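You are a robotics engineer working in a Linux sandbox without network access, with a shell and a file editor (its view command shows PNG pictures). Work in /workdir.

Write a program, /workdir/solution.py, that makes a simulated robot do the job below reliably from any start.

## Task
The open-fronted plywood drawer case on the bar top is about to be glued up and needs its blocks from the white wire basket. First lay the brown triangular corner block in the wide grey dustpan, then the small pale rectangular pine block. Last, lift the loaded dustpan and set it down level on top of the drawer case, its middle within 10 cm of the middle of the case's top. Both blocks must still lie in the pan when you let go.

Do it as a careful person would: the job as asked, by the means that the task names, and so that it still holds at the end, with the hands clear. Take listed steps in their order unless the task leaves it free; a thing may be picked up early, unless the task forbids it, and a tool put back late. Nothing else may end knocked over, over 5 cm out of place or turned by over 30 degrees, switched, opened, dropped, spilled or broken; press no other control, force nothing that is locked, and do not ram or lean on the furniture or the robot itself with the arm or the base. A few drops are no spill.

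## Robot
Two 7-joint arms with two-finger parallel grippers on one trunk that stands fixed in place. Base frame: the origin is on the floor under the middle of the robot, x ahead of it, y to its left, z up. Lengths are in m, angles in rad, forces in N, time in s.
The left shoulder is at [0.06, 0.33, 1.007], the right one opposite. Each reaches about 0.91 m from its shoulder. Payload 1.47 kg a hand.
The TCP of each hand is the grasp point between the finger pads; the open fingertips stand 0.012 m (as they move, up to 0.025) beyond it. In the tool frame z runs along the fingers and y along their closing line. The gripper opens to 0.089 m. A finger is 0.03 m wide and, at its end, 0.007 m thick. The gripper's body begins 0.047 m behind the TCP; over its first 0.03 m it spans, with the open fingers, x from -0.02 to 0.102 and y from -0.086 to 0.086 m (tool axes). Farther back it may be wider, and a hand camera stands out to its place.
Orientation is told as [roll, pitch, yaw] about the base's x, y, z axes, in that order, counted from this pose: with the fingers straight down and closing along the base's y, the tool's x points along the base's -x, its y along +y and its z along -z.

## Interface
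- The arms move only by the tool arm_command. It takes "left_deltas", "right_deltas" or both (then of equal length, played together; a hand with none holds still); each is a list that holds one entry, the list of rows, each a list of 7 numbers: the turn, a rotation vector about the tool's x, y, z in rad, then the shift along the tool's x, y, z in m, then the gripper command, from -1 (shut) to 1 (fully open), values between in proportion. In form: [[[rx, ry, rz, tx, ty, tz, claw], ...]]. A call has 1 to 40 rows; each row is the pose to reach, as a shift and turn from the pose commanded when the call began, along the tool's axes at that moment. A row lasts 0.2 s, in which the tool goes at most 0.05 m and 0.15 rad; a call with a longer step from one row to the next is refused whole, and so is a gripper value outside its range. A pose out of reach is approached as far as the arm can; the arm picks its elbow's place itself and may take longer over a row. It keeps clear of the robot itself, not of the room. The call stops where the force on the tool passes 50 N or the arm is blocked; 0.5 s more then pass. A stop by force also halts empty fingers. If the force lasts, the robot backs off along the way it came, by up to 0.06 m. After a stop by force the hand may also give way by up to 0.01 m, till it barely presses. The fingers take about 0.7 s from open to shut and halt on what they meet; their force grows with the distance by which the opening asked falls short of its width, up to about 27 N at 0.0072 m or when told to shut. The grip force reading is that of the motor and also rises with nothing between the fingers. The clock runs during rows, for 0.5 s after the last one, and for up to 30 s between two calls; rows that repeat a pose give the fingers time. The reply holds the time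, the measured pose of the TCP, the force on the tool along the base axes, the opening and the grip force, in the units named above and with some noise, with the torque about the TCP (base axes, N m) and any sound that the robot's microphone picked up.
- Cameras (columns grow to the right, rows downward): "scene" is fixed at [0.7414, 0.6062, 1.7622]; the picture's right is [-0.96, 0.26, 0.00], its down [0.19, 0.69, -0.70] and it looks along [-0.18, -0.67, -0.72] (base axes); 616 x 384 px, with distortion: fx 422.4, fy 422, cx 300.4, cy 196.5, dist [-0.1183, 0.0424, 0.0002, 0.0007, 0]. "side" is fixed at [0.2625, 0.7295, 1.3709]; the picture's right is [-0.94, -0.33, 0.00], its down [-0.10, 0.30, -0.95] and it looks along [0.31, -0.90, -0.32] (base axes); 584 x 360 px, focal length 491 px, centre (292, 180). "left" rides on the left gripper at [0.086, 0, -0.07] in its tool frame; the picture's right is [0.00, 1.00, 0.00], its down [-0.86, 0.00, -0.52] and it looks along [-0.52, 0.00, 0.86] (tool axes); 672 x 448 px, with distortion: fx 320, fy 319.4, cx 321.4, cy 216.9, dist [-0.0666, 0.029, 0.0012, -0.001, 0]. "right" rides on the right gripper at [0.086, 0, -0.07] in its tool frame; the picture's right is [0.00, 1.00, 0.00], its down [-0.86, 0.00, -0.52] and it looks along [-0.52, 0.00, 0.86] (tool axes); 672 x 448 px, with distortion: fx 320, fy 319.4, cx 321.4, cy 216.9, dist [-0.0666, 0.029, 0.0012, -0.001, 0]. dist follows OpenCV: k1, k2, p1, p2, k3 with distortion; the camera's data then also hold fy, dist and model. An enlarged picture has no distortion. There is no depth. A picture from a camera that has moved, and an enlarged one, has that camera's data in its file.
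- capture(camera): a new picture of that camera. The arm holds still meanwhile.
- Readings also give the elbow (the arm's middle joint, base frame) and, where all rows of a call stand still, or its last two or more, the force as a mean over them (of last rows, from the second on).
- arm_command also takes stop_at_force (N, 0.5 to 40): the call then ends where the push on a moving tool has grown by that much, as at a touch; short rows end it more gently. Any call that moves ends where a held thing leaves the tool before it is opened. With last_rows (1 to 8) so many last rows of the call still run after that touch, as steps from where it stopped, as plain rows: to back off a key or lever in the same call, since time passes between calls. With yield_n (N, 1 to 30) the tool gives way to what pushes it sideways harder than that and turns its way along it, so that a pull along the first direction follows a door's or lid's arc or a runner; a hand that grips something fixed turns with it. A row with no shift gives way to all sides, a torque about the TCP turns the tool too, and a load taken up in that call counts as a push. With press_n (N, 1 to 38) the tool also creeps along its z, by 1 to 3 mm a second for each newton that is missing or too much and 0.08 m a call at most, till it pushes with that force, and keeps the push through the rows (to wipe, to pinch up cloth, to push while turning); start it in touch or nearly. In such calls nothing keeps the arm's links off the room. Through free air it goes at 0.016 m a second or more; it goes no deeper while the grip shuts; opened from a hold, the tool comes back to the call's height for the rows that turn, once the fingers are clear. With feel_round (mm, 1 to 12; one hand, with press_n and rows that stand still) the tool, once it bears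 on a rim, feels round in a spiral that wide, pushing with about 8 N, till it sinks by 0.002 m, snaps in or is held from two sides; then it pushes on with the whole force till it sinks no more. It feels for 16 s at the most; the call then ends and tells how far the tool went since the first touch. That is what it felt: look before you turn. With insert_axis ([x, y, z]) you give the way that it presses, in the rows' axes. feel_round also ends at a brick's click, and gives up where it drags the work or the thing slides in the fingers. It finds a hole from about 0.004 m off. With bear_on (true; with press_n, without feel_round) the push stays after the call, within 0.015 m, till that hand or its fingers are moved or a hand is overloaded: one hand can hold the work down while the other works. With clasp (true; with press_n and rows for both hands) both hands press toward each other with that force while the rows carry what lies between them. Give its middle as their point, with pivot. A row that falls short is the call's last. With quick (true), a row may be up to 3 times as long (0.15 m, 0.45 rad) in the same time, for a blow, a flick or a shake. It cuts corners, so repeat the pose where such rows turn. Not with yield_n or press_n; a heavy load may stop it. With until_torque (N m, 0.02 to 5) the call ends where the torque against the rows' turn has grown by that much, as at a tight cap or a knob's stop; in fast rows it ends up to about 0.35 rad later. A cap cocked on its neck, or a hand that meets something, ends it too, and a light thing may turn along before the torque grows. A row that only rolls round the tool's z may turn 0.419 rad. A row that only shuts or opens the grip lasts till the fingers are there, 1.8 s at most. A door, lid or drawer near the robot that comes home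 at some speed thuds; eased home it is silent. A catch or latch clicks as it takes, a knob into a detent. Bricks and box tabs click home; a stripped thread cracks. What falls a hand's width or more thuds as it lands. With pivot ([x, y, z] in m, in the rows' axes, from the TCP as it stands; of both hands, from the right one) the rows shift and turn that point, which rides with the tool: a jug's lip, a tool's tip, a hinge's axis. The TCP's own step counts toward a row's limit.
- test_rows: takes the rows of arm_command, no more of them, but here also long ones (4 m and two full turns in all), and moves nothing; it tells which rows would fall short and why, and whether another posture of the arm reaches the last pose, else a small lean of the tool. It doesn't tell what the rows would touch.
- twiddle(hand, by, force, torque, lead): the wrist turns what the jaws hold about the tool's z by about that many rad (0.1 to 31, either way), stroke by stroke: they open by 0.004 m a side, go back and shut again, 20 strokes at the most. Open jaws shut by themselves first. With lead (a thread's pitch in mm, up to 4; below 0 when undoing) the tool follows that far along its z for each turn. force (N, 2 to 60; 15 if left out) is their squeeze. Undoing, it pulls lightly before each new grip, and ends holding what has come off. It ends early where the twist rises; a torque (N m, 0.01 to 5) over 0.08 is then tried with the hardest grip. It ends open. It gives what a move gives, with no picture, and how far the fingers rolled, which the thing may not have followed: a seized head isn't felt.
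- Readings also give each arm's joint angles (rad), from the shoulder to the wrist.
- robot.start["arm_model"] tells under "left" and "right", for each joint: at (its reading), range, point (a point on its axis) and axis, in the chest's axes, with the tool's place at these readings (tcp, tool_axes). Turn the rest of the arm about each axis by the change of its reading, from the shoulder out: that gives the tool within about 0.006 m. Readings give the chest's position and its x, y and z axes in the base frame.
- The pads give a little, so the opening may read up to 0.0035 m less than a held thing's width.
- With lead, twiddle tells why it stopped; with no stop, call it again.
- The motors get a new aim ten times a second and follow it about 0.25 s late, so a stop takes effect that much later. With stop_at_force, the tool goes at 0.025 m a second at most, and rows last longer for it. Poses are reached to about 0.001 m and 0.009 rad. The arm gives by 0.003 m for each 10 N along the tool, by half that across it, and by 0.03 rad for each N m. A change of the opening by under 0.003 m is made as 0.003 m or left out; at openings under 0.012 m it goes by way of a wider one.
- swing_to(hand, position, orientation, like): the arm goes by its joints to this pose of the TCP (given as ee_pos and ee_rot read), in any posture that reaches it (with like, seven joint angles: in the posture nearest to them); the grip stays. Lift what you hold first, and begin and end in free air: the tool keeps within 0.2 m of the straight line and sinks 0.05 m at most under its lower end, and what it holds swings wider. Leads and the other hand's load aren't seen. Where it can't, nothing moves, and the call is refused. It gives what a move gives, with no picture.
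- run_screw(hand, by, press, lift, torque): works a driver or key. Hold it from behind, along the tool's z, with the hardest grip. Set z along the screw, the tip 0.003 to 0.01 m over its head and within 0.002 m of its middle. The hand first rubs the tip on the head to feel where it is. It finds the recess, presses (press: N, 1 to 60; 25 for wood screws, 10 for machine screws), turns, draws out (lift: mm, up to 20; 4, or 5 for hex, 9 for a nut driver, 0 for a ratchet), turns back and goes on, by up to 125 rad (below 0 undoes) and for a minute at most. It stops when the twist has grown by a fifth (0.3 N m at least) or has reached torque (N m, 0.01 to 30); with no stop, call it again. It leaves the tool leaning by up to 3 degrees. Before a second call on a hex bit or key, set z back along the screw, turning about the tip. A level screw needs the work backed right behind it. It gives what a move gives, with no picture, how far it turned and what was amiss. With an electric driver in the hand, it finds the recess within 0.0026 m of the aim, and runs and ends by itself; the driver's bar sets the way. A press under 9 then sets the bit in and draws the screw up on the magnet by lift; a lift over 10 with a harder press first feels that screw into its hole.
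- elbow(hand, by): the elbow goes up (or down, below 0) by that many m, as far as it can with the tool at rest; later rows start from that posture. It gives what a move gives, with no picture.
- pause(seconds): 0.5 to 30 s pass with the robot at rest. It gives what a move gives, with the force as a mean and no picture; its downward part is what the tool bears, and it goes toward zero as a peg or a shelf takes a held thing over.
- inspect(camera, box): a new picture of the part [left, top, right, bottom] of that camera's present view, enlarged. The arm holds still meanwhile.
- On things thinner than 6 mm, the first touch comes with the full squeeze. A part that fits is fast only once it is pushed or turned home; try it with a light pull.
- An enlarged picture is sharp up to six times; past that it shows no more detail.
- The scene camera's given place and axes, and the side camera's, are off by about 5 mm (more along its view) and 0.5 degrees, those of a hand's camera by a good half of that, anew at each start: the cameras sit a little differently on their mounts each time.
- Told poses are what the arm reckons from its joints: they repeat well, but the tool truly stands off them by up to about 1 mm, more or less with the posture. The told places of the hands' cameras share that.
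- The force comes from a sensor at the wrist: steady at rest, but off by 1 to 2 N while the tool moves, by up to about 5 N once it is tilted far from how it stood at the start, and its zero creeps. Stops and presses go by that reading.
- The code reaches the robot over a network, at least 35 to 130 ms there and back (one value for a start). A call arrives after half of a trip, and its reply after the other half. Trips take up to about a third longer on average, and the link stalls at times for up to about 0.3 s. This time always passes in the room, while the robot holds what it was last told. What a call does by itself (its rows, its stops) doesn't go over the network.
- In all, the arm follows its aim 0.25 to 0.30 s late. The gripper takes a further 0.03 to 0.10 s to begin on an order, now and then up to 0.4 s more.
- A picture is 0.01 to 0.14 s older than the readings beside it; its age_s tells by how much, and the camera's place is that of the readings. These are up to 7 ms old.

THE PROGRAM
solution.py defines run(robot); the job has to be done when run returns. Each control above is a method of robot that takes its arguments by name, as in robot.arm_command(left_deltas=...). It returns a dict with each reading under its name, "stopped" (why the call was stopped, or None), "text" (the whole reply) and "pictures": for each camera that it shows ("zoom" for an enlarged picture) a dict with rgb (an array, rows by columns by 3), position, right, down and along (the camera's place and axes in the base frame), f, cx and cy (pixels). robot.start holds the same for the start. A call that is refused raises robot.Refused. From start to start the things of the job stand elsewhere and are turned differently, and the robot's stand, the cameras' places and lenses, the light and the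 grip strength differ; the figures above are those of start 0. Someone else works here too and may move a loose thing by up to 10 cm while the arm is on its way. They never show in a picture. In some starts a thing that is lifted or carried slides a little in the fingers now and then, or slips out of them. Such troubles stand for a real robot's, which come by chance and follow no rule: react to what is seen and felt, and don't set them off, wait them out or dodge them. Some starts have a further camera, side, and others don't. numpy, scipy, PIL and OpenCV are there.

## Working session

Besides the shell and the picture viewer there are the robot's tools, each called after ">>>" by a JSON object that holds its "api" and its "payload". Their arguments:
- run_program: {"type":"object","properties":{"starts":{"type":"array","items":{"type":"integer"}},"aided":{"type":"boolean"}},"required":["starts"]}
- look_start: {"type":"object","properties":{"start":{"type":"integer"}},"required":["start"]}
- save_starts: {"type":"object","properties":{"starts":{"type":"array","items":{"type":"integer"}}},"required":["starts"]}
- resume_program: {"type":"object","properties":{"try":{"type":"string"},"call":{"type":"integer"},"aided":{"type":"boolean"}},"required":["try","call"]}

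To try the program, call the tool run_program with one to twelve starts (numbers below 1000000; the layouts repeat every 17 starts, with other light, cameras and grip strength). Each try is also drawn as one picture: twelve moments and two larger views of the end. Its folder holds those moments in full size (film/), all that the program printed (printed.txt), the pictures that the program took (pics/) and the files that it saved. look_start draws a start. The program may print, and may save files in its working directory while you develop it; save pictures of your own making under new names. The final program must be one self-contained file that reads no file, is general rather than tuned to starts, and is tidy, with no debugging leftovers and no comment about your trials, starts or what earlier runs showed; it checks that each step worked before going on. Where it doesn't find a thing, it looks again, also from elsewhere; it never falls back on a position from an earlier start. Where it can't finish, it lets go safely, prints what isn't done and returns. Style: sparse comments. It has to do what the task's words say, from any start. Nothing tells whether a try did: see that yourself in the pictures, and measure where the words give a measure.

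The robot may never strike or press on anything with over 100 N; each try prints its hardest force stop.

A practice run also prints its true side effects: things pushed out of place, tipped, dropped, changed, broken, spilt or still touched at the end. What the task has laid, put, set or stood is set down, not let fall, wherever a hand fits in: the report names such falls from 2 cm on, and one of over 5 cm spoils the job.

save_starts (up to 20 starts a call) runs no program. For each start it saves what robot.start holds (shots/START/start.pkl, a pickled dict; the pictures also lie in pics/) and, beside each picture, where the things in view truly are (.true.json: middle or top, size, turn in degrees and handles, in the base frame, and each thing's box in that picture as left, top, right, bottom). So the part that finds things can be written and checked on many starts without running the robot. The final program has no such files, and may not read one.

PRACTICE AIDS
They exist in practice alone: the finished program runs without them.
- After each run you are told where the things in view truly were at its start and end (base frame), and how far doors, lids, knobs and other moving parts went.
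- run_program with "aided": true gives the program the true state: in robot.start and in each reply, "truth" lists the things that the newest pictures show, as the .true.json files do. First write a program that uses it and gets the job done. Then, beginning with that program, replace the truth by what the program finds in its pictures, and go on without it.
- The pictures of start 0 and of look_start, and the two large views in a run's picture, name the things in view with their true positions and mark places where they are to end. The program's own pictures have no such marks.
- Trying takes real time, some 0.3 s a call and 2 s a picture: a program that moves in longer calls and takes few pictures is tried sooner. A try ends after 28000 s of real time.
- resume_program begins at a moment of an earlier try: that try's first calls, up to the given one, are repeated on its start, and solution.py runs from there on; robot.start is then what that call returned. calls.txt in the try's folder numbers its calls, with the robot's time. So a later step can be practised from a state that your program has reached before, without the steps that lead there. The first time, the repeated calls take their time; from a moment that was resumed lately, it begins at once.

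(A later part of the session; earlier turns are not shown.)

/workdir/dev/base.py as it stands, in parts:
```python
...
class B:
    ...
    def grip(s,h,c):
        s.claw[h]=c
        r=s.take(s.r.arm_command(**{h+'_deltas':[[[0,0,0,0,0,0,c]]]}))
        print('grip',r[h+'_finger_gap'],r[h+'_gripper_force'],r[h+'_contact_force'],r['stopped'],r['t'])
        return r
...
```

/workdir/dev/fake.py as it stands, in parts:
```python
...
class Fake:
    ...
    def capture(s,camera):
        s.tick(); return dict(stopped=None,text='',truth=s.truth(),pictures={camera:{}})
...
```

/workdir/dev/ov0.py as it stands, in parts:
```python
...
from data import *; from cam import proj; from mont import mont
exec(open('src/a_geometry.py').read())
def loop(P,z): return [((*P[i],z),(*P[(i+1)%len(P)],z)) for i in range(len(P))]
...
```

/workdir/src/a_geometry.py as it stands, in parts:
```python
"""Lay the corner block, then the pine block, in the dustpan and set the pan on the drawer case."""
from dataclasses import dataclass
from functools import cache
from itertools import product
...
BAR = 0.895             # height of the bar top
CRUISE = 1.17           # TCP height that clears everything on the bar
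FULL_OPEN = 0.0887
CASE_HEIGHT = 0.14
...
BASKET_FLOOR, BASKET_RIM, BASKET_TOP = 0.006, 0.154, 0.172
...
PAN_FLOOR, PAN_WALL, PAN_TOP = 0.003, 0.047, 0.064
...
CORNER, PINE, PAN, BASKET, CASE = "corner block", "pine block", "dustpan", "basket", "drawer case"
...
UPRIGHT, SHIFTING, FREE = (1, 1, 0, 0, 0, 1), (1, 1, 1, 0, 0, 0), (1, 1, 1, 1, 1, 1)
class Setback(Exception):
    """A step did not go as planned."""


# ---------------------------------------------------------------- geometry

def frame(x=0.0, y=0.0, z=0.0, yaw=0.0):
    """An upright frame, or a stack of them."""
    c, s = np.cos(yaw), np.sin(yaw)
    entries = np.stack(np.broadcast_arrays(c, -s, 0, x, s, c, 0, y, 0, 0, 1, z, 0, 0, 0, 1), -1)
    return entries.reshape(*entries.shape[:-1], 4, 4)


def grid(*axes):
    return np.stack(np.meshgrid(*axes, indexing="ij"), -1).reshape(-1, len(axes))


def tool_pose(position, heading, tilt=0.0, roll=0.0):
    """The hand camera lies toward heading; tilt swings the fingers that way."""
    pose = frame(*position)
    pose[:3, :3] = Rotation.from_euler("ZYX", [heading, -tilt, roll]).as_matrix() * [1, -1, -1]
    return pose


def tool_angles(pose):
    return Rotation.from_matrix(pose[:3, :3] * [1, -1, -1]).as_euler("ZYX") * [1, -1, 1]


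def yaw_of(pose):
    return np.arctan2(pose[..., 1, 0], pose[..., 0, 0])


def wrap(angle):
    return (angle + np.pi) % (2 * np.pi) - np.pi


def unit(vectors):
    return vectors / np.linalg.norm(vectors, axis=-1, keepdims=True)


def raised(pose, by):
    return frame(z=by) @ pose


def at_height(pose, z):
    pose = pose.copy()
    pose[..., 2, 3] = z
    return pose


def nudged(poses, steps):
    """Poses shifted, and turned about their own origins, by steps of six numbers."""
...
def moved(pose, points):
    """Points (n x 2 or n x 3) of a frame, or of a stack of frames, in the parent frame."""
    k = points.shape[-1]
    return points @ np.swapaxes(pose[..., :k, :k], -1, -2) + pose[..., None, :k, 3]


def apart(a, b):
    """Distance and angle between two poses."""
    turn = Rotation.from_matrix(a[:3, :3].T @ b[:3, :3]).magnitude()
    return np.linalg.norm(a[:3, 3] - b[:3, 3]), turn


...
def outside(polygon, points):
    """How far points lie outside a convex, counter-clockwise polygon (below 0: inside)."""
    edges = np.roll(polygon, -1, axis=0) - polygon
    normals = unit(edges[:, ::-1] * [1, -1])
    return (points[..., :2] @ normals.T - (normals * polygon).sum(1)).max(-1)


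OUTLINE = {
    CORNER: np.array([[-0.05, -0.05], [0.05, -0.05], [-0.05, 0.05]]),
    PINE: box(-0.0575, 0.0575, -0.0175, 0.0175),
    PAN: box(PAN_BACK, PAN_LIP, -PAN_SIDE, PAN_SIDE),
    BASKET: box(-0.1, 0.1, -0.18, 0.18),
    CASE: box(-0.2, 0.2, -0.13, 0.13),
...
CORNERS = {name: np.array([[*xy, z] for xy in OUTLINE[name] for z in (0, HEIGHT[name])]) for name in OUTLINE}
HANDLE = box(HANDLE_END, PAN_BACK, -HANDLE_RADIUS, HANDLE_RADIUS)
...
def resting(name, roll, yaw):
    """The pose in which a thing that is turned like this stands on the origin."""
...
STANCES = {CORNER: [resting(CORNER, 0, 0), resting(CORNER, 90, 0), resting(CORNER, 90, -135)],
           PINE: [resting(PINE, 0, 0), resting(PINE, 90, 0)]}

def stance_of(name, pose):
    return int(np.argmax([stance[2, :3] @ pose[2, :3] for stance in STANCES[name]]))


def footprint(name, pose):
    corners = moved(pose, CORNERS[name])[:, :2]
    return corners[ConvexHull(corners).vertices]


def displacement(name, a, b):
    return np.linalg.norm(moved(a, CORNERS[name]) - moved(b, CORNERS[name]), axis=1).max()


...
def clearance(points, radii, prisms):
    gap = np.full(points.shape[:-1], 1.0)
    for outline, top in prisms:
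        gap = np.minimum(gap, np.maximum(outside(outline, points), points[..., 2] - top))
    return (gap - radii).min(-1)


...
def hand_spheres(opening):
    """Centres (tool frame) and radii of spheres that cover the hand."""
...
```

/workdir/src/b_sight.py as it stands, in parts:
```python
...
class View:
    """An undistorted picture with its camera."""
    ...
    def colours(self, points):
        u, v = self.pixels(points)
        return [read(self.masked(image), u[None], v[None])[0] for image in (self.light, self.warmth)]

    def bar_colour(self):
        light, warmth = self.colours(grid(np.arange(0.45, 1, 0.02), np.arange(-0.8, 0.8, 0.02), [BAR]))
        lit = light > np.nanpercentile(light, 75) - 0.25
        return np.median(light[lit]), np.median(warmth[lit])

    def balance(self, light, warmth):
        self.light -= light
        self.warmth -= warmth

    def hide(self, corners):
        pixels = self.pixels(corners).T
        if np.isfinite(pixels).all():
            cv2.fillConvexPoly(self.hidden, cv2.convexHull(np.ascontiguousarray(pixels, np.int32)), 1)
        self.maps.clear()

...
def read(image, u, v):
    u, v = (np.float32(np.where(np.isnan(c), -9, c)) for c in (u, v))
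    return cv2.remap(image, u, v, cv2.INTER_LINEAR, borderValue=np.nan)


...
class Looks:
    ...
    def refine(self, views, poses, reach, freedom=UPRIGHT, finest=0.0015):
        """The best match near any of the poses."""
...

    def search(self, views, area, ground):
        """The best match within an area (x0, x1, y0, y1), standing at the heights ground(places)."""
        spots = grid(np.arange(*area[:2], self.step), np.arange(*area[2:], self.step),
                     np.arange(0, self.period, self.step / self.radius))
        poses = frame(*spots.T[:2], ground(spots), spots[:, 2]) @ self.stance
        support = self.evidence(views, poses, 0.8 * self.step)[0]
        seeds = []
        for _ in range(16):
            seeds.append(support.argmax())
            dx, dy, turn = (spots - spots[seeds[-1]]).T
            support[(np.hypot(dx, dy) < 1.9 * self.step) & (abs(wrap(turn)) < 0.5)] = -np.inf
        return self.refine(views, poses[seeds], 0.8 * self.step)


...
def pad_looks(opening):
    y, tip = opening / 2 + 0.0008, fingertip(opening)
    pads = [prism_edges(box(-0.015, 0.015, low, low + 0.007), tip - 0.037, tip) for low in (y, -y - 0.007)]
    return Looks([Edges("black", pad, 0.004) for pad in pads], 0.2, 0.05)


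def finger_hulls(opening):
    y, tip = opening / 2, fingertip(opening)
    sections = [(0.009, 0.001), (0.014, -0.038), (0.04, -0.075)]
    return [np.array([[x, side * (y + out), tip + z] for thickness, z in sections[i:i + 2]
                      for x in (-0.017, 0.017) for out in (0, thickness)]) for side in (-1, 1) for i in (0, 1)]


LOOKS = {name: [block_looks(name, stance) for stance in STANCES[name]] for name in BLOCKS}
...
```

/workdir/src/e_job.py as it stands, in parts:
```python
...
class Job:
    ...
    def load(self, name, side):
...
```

```bash
cd /workdir; cat runs/015_start31/printed.txt | cut -c1-300; python3 - <<'E'
import pickle,json,glob
for s in range(17):
    try: st=pickle.load(open(f'shots/{s}/start.pkl','rb'))
    except: continue
    T={}
    for f in glob.glob(f'shots/{s}/pics/*.true.json'):
        for t in json.load(open(f))['things']: T[t['name']]=t
    print(s,st['left_ee_pos'],st['right_ee_pos'],' | '.join(f"{k[:5]} {t['centre'][0]:.2f},{t['centre'][1]:.2f} {t['yaw']:.0f}" for k,t in sorted(T.items()) if 'yaw' in t))
E
```

```text
    [('corner', [0.502, 0.153, 0.92], -90.0, 0), ('pine b', [0.55, 0.33, 0.91], 0.0, 0), ('freeze', [0.55, 0.26, 0.98], 0.0, 0)] [0.0, 0.4, 0.3] [0.524 0.215 1.12 ]
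    [('corner', [0.502, 0.153, 0.92], -90.0, 0), ('pine b', [0.55, 0.33, 0.91], 0.0, 0), ('freeze', [0.55, 0.26, 0.98], 0.0, 0)] [0.0, 0.4, 0.6] [0.524 0.216 1.12 ]
room 0.007999999999999917 0.038999999999999944
left 0.010145796439300584 [0.0, 0.2, 1.0]
None
    [('corner', [0.519, 0.153, 0.92], -92.0, 0), ('pine b', [0.55, 0.33, 0.91], 0.0, 0), ('freeze', [0.55, 0.26, 0.98], 0.0, 0)] [-2.0, 0.1, 3.8] [0.552 0.191 0.963]
    [('corner', [0.519, 0.153, 0.92], -92.0, 0), ('pine b', [0.55, 0.33, 0.91], 0.0, 0), ('freeze', [0.55, 0.26, 0.98], 0.0, 0)] [0.0, 0.2, 0.3] [0.551 0.192 1.12 ]
room -0.017840731841010128 0.005875533282466948
left 0.02894352104643631 [0.2, 0.5, 0.6]
None
    [('corner', [0.519, 0.153, 0.92], -92.0, 0), ('pine b', [0.55, 0.33, 0.91], 0.0, 0), ('freeze', [0.55, 0.26, 0.98], 0.0, 0)] [0.0, 0.1, 0.4] [0.514 0.208 0.972]
    [('corner', [0.519, 0.153, 0.92], -92.0, 0), ('pine b', [0.55, 0.33, 0.91], 0.0, 0), ('freeze', [0.55, 0.26, 0.98], 0.0, 0)] [0.2, 0.2, -0.1] [0.514 0.208 1.12 ]
room 0.040999999999999946 0.010000000000000016
left 0.010045840600005808 [0.1, 0.4, 1.2]
None
    [('corner', [0.519, 0.153, 0.92], -92.0, 0), ('pine b', [0.551, 0.361, 0.91], -1.0, 0), ('freeze', [0.55, 0.26, 0.98], 0.0, 0)] [0.1, -1.9, 4.5] [0.55  0.369 0.945]
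    [('corner', [0.519, 0.153, 0.92], -92.0, 0), ('pine b', [0.551, 0.361, 0.91], -1.0, 0), ('freeze', [0.55, 0.26, 0.98], 0.0, 0)] [-0.1, 0.4, 0.7] [0.55  0.37  1.118]
room 0.039999999999999945 0.039999999999999945
left 0.015991377935200862 [0.4, 0.4, 0.9]
None
    [('corner', [0.519, 0.153, 0.92], -92.0, 0), ('pine b', [0.552, 0.358, 0.91], -1.0, 0), ('freeze', [0.55, 0.26, 0.98], 0.0, 0)] [0.1, 0.3, 0.2] [0.55  0.308 0.934]
    [('corner', [0.519, 0.153, 0.92], -92.0, 0), ('pine b', [0.552, 0.358, 0.91], -1.0, 0), ('freeze', [0.55, 0.26, 0.98], 0.0, 0)] [0.2, 0.2, -0.5] [0.549 0.308 1.12 ]
0 [0.3808, 0.0909, 1.1963] [0.301, -0.25, 1.2667] corne 0.55,0.09 -90 | dustp 0.52,-0.42 74 | freez 0.55,0.16 0 | pine  0.55,0.23 0 | plywo 0.87,-0.10 93
1 [0.3868, -0.0558, 1.2464] [0.2633, -0.2903, 1.2454] corne 0.40,-0.06 -90 | dustp 0.42,-0.46 -80 | freez 0.40,0.01 0 | pine  0.40,0.08 0 | plywo 0.81,-0.45 -93
2 [0.3363, 0.2009, 1.2412] [0.327, -0.3302, 1.2415] corne 0.49,0.19 -91 | dustp 0.50,-0.13 94 | freez 0.48,0.26 0 | pine  0.48,0.33 0 | plywo 0.86,-0.11 76
3 [0.3156, 0.3388, 1.2381] [0.3902, -0.0318, 1.1961] corne 0.45,0.49 -90 | cross 0.72,-0.19 -4 | dustp 0.45,0.09 -70 | freez 0.45,0.56 0 | pine  0.45,0.63 0 | plywo 0.83,0.10 92
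4 [0.28, 0.2732, 1.2925] [0.3203, 0.0063, 1.1961] corne 0.45,0.49 -90 | dustp 0.43,0.07 -2 | pine  0.45,0.63 0 | plywo 0.82,0.17 94
5 [0.2953, 0.1251, 1.2854] [0.3268, -0.331, 1.2293] corne 0.49,0.23 -93 | dustp 0.51,-0.09 -83 | freez 0.49,0.30 -3 | pine  0.49,0.37 -3 | plywo 0.86,-0.08 -92
6 [0.3092, 0.0846, 1.2834] [0.3269, -0.3303, 1.2295] corne 0.50,0.14 -88 | dustp 0.48,-0.19 100 | freez 0.49,0.21 2 | pine  0.49,0.28 2 | plywo 0.88,-0.20 -96
7 [0.3593, 0.156, 1.226] [0.434, -0.3295, 1.2271] corne 0.49,0.19 -91 | dustp 0.47,-0.27 77 | freez 0.49,0.26 1 | pine  0.49,0.33 1 | plywo 0.84,-0.18 69
8 [0.3608, 0.1511, 1.2336] [0.4338, -0.33, 1.2295] corne 0.49,0.19 -91 | dustp 0.52,-0.28 90 | freez 0.49,0.26 1 | pine  0.49,0.33 1 | plywo 0.85,-0.07 87
9 [0.3038, 0.1025, 1.2789] [0.2717, -0.1693, 1.293] corne 0.55,0.14 -90 | dustp 0.55,-0.21 -174 | freez 0.55,0.21 0 | pine  0.55,0.28 0 | plywo 0.89,-0.18 -88
10 [0.3864, 0.0611, 1.2194] [0.2507, -0.1997, 1.323] corne 0.55,0.09 -90 | dustp 0.57,-0.38 90 | freez 0.55,0.16 0 | pine  0.55,0.23 0 | plywo 0.90,-0.25 -102
12 [0.2021, 0.2488, 1.3223] [0.3203, -0.0011, 1.196] corne 0.45,0.49 -90 | dustp 0.43,-0.01 7 | pine  0.45,0.63 0 | plywo 0.83,0.24 94
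13 [0.3052, 0.0967, 1.2518] [0.2779, -0.1599, 1.3162] corne 0.55,0.14 -90 | dustp 0.50,-0.30 94 | freez 0.55,0.21 0 | pine  0.55,0.28 0 | plywo 0.90,-0.22 -108
14 [0.3758, 0.1099, 1.2229] [0.3239, -0.2198, 1.2393] corne 0.55,0.19 -90 | dustp 0.53,-0.25 -65 | freez 0.55,0.26 0 | pine  0.55,0.33 0 | plywo 0.89,-0.22 95
15 [0.3161, -0.054, 1.1962] [0.2665, -0.2872, 1.289] corne 0.40,-0.06 -90 | dustp 0.41,-0.47 7 | freez 0.40,0.01 0 | pine  0.40,0.08 0 | plywo 0.80,-0.34 -98
16 [0.3669, 0.1394, 1.227] [0.3265, -0.3297, 1.2295] corne 0.50,0.19 -90 | dustp 0.45,-0.20 -100 | freez 0.49,0.26 1 | pine  0.49,0.33 1 | plywo 0.82,-0.16 -87
```

```bash
cd /workdir; mkdir -p dev/old; cp src/*.py dev/old/
python3 - <<'E'
import re
p='src/a_geometry.py'; s=open(p).read()
s=s.replace('''from dataclasses import dataclass
''','''from contextlib import suppress
from dataclasses import dataclass, replace
''')
s=s.replace('''    """A step did not go as planned."""
''','''    """A step did not go as planned."""


class Displaced(Setback):
    """A thing is no longer where the plan has it."""
''')
s=s.replace('''def displacement(name, a, b):
    return np.linalg.norm(moved(a, CORNERS[name]) - moved(b, CORNERS[name]), axis=1).max()
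''','''def lean(name, pose):
    return np.arccos(min(max(stance[2, :3] @ pose[2, :3] for stance in STANCES[name]), 1))


def displacement(name, a, b):
    gaps = moved(a, CORNERS[name])[:, None] - moved(b, CORNERS[name])
    return np.linalg.norm(gaps, axis=-1).min(1).max()
''')
s=s.replace('''           PINE: [resting(PINE, 0, 0), resting(PINE, 90, 0)]}''','''           PINE: [resting(PINE, 0, 0), resting(PINE, 90, 0)],
           PAN: [frame()], BASKET: [frame()], CASE: [frame()]}''')
open(p,'w').write(s)
p='src/b_sight.py'; s=open(p).read()
old=s[s.index("    def search(self"):s.index("        poses = frame(*spots.T[:2]")]
s=s.replace(old,'''    def search(self, views, near, spread, ground):
        """The best match within spread (x, y) of a pose, standing at the heights ground(places)."""
        base = near @ np.linalg.inv(self.stance)
        spots = grid(*(np.arange(-half, half, self.step) for half in spread),
                     np.arange(-self.period / 2, self.period / 2, self.step / self.radius))
        spots += [*base[:2, 3], yaw_of(base)]
''')
open(p,'w').write(s)
E
cat > src/b_track.py <<'E'
# The quality from which a match is believed; things come before those that they may bear.
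SURE = {CASE: 0.25, BASKET: 0.45, PAN: 0.3, CORNER: 0.35, PINE: 0.28}
FLOORS = {CASE: CASE_HEIGHT, BASKET: BASKET_FLOOR, PAN: PAN_FLOOR}


def ground_for(name, poses):
    """A function that gives the height at which a thing would stand at given places."""
    holders = [holder for holder in list(FLOORS)[:list(SURE).index(name)] if holder in poses]

    def heights(places):
        z = np.full(len(places), BAR)
        for holder in holders:
            z[outside(footprint(holder, poses[holder]), places) < 0] = poses[holder][2, 3] + FLOORS[holder]
        return z
    return heights


def find_near(name, views, poses):
    """The best match around a thing's last known pose, in the same stance."""
    known = poses[name]
    looks = LOOKS[name][stance_of(name, known)]
    if lean(name, known) > 0.01:
        return looks.refine(views, known[None], 0.008, FREE)
    stayed = looks.refine(views, known[None], 0.008)
    shifted = looks.search(views, known, (0.11, 0.11), ground_for(name, poses))
    return shifted if shifted.quality > stayed.quality + 0.04 else stayed


def find_anywhere(name, views, poses):
    """The best match on the whole bar; a block may also stand on a narrow side, or lean on something."""
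    ground = ground_for(name, poses)
    flat, *tumbled = LOOKS[name]
    best = flat.search(views, frame(x=0.65), (0.4, 0.8), ground)
    if tumbled:
        rivals = [looks.search(views, best.pose, (0.06, 0.06), ground) for looks in tumbled]
        best = max([best] + rivals, key=lambda match: match.quality + 0.04 * (match is best))
        leaning = LOOKS[name][stance_of(name, best.pose)].refine(views, np.array([best.pose] * 4), 0.015, FREE)
        if leaning.quality > best.quality + 0.08 and lean(name, leaning.pose) > 0.17:
            return leaning
    return best


def find(name, views, poses):
    matches = [find_near(name, views, poses)] if name in poses else []
    if not matches or matches[0].quality < 1.5 * SURE[name]:
        matches.append(find_anywhere(name, views, poses))
    return max(matches, key=lambda match: match.quality)


class Eyes:
    CUBE = grid(*[(-1, 1)] * 3)

    def __init__(self, robot, arms):
        self.robot, self.arms = robot, arms
        self.bar_colours, self.mounts = {}, {}
        self.overviews = []

    def view(self, camera, sought=None):
        """A new picture with the robot and its load blanked out. A camera's first picture also calibrates it."""
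        view = View(self.robot.capture(camera=camera)["pictures"][camera])
        for arm in self.arms:
            if arm.name != camera:
                for centre, radius in zip(*arm.spheres()):
                    view.hide(centre + radius * self.CUBE)
        if camera not in self.bar_colours:
            self.bar_colours[camera] = view.bar_colour()
        view.balance(*self.bar_colours[camera])
        for arm in self.arms:
            if arm.name == camera:
                if camera not in self.mounts:
                    pads = pad_looks(arm.gap).refine([view], arm.pose[None], 0.004, SHIFTING, 0.0003)
                    self.mounts[camera] = (np.linalg.inv(arm.pose) @ pads.pose)[:3, 3] * (pads.quality > 0.1)
                view.position -= arm.pose[:3, :3] @ self.mounts[camera]
                for hull in finger_hulls(arm.gap):
                    view.hide(moved(arm.pose, hull))
            if arm.holding and arm.holding.name != sought:
                corners = moved(arm.load_pose, CORNERS[arm.holding.name])
                view.hide(corners + 0.15 * (corners - corners.mean(0)))
        return view

    def cameras(self, arm):
        return [arm.name] + [other.name for other in self.arms if other is not arm] + ["scene"]

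    def survey(self, known):
        """Find everything, looking from further places as long as something is missing."""
        poses, missing = dict(known), list(SURE)
        for spread, strictness in ((0.26, 1), (0.45, 0.85), (0.14, 0.7)):
            self.overviews = []
            for arm, (x, z, tilt) in product(self.arms, ((0.45, 1.41, 1.0), (0.43, 1.36, 0.55))):
                arm.travel(arm.eased(tool_pose((x, arm.side * spread, z), 0, tilt)))
                arm.set_fingers(FULL_OPEN)
                self.overviews.append(self.view(arm.name))
            for name in list(missing):
                match = find(name, self.overviews, poses)
                if match.quality > strictness * SURE[name]:
                    poses[name] = match.pose
                    missing.remove(name)
            if not missing:
                return poses
        raise Setback(f"the {' and the '.join(missing)} could not be found")

    def track(self, arm, name, poses):
        """Find a thing again with this hand's camera, or else with the help of the others, which are less exact."""
        views = []
        for camera in self.cameras(arm):
            views.append(self.view(camera))
            match = find_near(name, views, poses)
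            stayed = displacement(name, match.pose, poses[name]) < 0.025
            if match.quality > SURE[name]:
                return poses[name] if stayed and len(views) > 1 else match.pose
        if stayed and match.quality > SURE[name] / 2:
            return poses[name]
        raise Setback(f"the {name} is not to be seen at its place")

    def held_pan(self, arm):
        """The pose of the pan in the hand; slight differences from what is expected are left out as noise."""
        expected = arm.load_pose
        views = [self.view(camera, PAN) for camera in self.cameras(arm)]
        match = LOOKS[PAN][0].refine(views, np.array([expected, raised(expected, -0.03)]), 0.01, FREE)
        if match.quality < SURE[PAN] / 2:
            return expected
        if lean(PAN, match.pose) > 0.12:
            return match.pose
        return at_height(expected, match.pose[2, 3]) if expected[2, 3] - match.pose[2, 3] > 0.015 else expected

    def clutter(self, poses):
        """Places that are not bare bar top, leaving out the pan; and those of them that lie on the bar."""
        xs, ys = np.arange(0.1, 1.05, 0.01), np.arange(-0.9, 0.9, 0.01)
        places = grid(xs, ys, [BAR])
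        light, warmth = np.swapaxes([view.colours(places) for view in self.overviews], 0, 1)
        bare = ((light > -0.5) & (warmth > -0.07) & (warmth < 0.5)).sum(0) > np.isfinite(light).sum(0) / 3
        on_bar = np.maximum.accumulate(bare.reshape(len(xs), -1)).ravel()
        taken = ~bare & np.all([outside(moved(poses[PAN], part), places) > 0.03 for part in (OUTLINE[PAN], HANDLE)], 0)
        return places[taken], places[taken & on_bar]
E
cat > src/c_arm.py <<'E'
# ---------------------------------------------------------------- arms

class Arm:
    STRETCH = 0.632     # greatest shoulder-to-wrist distance that is planned with
    TWIST = 2.6         # greatest turn of the hand from the middle of its range

    def __init__(self, robot, name, readings):
        self.robot, self.name, self.readings = robot, name, readings
        model = robot.start["arm_model"][name]
        self.shoulder = np.add(model["point"][0], robot.start["chest position"])
        self.side = np.sign(self.shoulder[1])
        self.winding = -np.sign(np.dot(model["axis"][6], model["tool_axes"][2]))
        self.opening = FULL_OPEN
        self.holding = None
        self.mishaps = []       # tool poses that did not work out

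    @property
    def pose(self):
        pose = frame(*self.readings[self.name + "_ee_pos"])
        pose[:3, :3] = Rotation.from_euler("xyz", self.readings[self.name + "_ee_rot"]).as_matrix() * [-1, 1, -1]
        return pose

    @property
    def gap(self):
        return self.readings[self.name + "_finger_gap"]

    @property
    def twist(self):
        return self.winding * self.readings[self.name + "_joint angles"][6]

    @property
    def load_pose(self):
        return self.pose @ np.linalg.inv(self.holding.pose)

    @property
    def has_pan(self):
        return bool(self.holding) and self.holding.name == PAN

    def bearing(self, point):
        return np.arctan2(point[1] - self.shoulder[1], point[0] - self.shoulder[0])

    def wrist(self, poses):
        """Centre of the wrist and twist of the hand at these tool poses."""
        axis = poses[..., :3, 2]
        knuckle = poses[..., :3, 3] - 0.247 * axis
        outward = knuckle - self.shoulder
        outward = unit(outward - axis * (outward * axis).sum(-1, keepdims=True))
        twist = np.arccos(np.clip((outward * poses[..., :3, 0]).sum(-1), -1, 1))
        return knuckle - 0.076 * outward, twist

    def spheres(self):
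        """Centres and radii of spheres that cover the hand and the forearm as they stand."""
        centres, radii = hand_spheres(FULL_OPEN if self.gap > 0.04 else 0.02)
        forearm = np.linspace(self.readings[self.name + "_elbow"], self.wrist(self.pose)[0], 6)
        return np.vstack([moved(self.pose, centres), forearm]), np.append(radii, [0.05] * len(forearm))

    def strain(self, *poses):
        """A cost that grows toward the limits of the arm and is infinite beyond them."""
        cost = 0.0
        for pose in poses:
            wrist, twist = self.wrist(pose)
            stretch = np.linalg.norm(wrist - self.shoulder, axis=-1)
            radius = np.linalg.norm((wrist - self.shoulder)[..., :2], axis=-1)
            here = 30 * np.maximum(stretch - 0.59, 0) + np.maximum(twist - 1.6, 0) + 0.1 * twist
            for mishap in self.mishaps:
                here = here + 2 * (np.linalg.norm((pose - mishap) * [1, 1, 1, 15], axis=(-2, -1)) < 0.5)
            possible = (stretch < self.STRETCH) & (radius > 0.17) & (twist < self.TWIST)
            cost = np.maximum(cost, np.where(possible, here, np.inf))
        return cost

    def room(self, poses, opening, prisms):
        """Least distance from the hand and wrist at these poses to the prisms."""
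        centres, radii = hand_spheres(opening)
        points = np.concatenate([moved(poses, centres), self.wrist(poses)[0][..., None, :]], axis=-2)
        return clearance(points, np.append(radii, 0.06), prisms)

    def eased(self, pose):
        """The pose with the fingers swung outward as far as it takes to reach it; the pan is never swung."""
        bearing = self.bearing(pose[:3, 3])
        axis = np.array([np.sin(bearing), -np.cos(bearing), 0, 0, 0, 0])[[3, 4, 5, 0, 1, 2]]
        for swing in [0] if self.has_pan else np.arange(0, 1.0, 0.05):
            trial = nudged(pose, swing * axis)
            if np.linalg.norm(self.wrist(trial)[0] - self.shoulder) < self.STRETCH - 0.01:
                break
        return trial

    def coordinates(self, pose, twist=0.0):
        """Position and angles of a pose, with the heading wound as near to this twist of the hand as can be."""
        heading, tilt, roll = tool_angles(pose)
        centre = self.bearing(pose[:3, 3]) + twist
        return np.array([*pose[:3, 3], centre + wrap(heading - centre), tilt, roll])

    def between(self, a, b, count):
        return [tool_pose(v[:3], *v[3:]) for v in np.linspace(a, b, count + 1)]

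    def path(self, waypoints, step, turn):
        """Short steps through the waypoints; large turns go through the middle of the hand's range."""
        poses, last = [], self.coordinates(self.pose, self.twist)
        for waypoint in waypoints:
            goal = self.coordinates(waypoint)
            if abs(wrap(goal[3] - last[3])) < 0.3:
                goal[3] = last[3] + wrap(goal[3] - last[3])
            probes = self.between(last, goal, 8)
            need = 8 * np.max([apart(a, b) for a, b in zip(probes, probes[1:])], axis=0) / [step, turn]
            poses += self.between(last, goal, int(need.max()) + 1)[1:]
            last = goal
        return poses

    def call(self, control, **arguments):
        """Use one of the robot's controls; returns why it stopped, and raises if the load is lost."""
        try:
            reply = getattr(self.robot, control)(**arguments)
        except self.robot.Refused as refusal:
            raise Setback(f"the robot refused a move: {refusal}") from None
        self.readings.update(reply)
        if self.holding and (self.gap < 0.001 or "left the tool" in (reply["stopped"] or "")):
            lost, self.holding = self.holding, None
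            raise Setback(f"the {lost.name} slipped out of the fingers")
        return reply["stopped"]

    def send(self, poses, **options):
        origin, rows = np.linalg.inv(self.pose), []
        claw = 2 * self.opening / FULL_OPEN - 1
        for pose in poses:
            delta = origin @ pose
            rows.append([float(v) for v in (*Rotation.from_matrix(delta[:3, :3]).as_rotvec(), *delta[:3, 3], claw)])
        return self.call("arm_command", **{self.name + "_deltas": [rows]}, **options)

    def mishap(self, pose, complaint):
        self.mishaps.append(pose)
        return Setback(complaint)

    def move(self, *waypoints, step=0.04):
        """Go through free air; raises if the arm is stopped or falls short."""
        step, turn = (min(step, 0.02), 0.06) if self.has_pan else (step, 0.12)
        poses = self.path(waypoints, step, turn)
        chunk = min(40, int(2.8 / turn))
        for i in range(0, len(poses), chunk):
            stopped = self.send(poses[i:i + chunk])
            shift, angle = apart(self.pose, poses[i:i + chunk][-1])
            if stopped or shift > 0.012 or angle > 0.08:
                raise self.mishap(waypoints[-1], f"the {self.name} arm did not arrive ({stopped or 'out of reach'})")

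    def feel(self, goal, force):
        """Go slowly toward the goal until something is touched; returns the distance left."""
        poses = self.path([goal], 0.005, 0.05)
        for i in range(0, len(poses), 40):
            if self.send(poses[i:i + 40], stop_at_force=force):
                break
        return apart(self.pose, goal)[0]

    def creep(self, goal):
        """Go slowly where room is short; raises at a touch."""
        if self.feel(goal, 5) > 0.005:
            raise self.mishap(goal, f"the {self.name} hand met something on its way")

    def wipe(self, shift):
        """Press down lightly and draw the hand along."""
        start = self.pose
        poses = [start] * 10 + self.path([frame(*shift) @ start], 0.004, 0.05)
        self.send(poses, press_n=5, insert_axis=(-start[2, :3]).tolist())

    def set_fingers(self, opening):
        if opening != self.opening:
            self.opening = opening
            self.send([self.pose])

    def grasp(self, grip):
        self.set_fingers(0.0)
        if self.gap < 0.001 or abs(self.gap - grip.width) > 0.005:
            self.set_fingers(grip.opening)
            raise self.mishap(self.pose, f"the fingers did not close well on the {grip.name}")
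        self.holding = grip

    def release(self):
        opening, self.holding = self.holding.opening, None
        self.set_fingers(opening)

    def raise_elbow(self):
        """Keep the elbow at its highest, so that the links stay off the things on the bar."""
        axis = unit(self.wrist(self.pose)[0] - self.shoulder)
        elbow = self.readings[self.name + "_elbow"] - self.shoulder
        elbow -= axis * (elbow @ axis)
        sag = np.linalg.norm(elbow) * np.linalg.norm(axis[:2]) - elbow[2]
        if sag > 0.015:
            self.call("elbow", hand=self.name, by=float(sag))

    def swing(self, goal):
        """Go by the joints into the posture that has the elbow up, or else along a straight line."""
        bearing = self.bearing(self.wrist(goal)[0])
        like = [-self.winding * bearing, 0.3, 0, 1.2, 0, 1.8, self.winding * wrap(tool_angles(goal)[0] - bearing)]
        angles = Rotation.from_matrix(goal[:3, :3] * [-1, 1, -1]).as_euler("xyz")
        with suppress(Setback):
            self.call("swing_to", hand=self.name, position=goal[:3, 3].tolist(), orientation=angles.tolist(),
                      like=list(map(float, like)))
        shift, angle = apart(self.pose, goal)
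        if shift > 0.005 or angle > 0.05:
            self.move(goal)

    def travel(self, goal):
        """Rise to cruising height, cross over and come straight down to the goal."""
        start = self.pose
        if np.linalg.norm((goal - start)[:2, 3]) < 0.03 and apart(start, goal)[1] < 0.5:
            return self.move(goal)
        first, last = (pose if pose[2, 3] > CRUISE else self.eased(at_height(pose, max(CRUISE, pose[2, 3] + 0.07)))
                       for pose in (start, goal))
        if first is not start:
            self.move(first)
        if self.holding:
            self.move(*map(self.eased, self.between(self.coordinates(first, self.twist), self.coordinates(last), 5)[1:]))
        else:
            self.swing(last)
        self.raise_elbow()
        if last is not goal:
            self.move(goal)

    def park(self):
        """Stand aside, with the camera on the middle of the bar."""
        self.travel(tool_pose((0.42, self.side * 0.56, 1.38), -self.side * 0.6, 1.0))
E
sed -i 's/axis = np.array(\[np.sin(bearing), -np.cos(bearing), 0, 0, 0, 0\])\[\[3, 4, 5, 0, 1, 2\]\]/axis = np.array([0, 0, 0, np.sin(bearing), -np.cos(bearing), 0])/' src/c_arm.py; grep -n "axis = np.array(\[0" src/c_arm.py
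```

```text
80:        axis = np.array([0, 0, 0, np.sin(bearing), -np.cos(bearing), 0])
```

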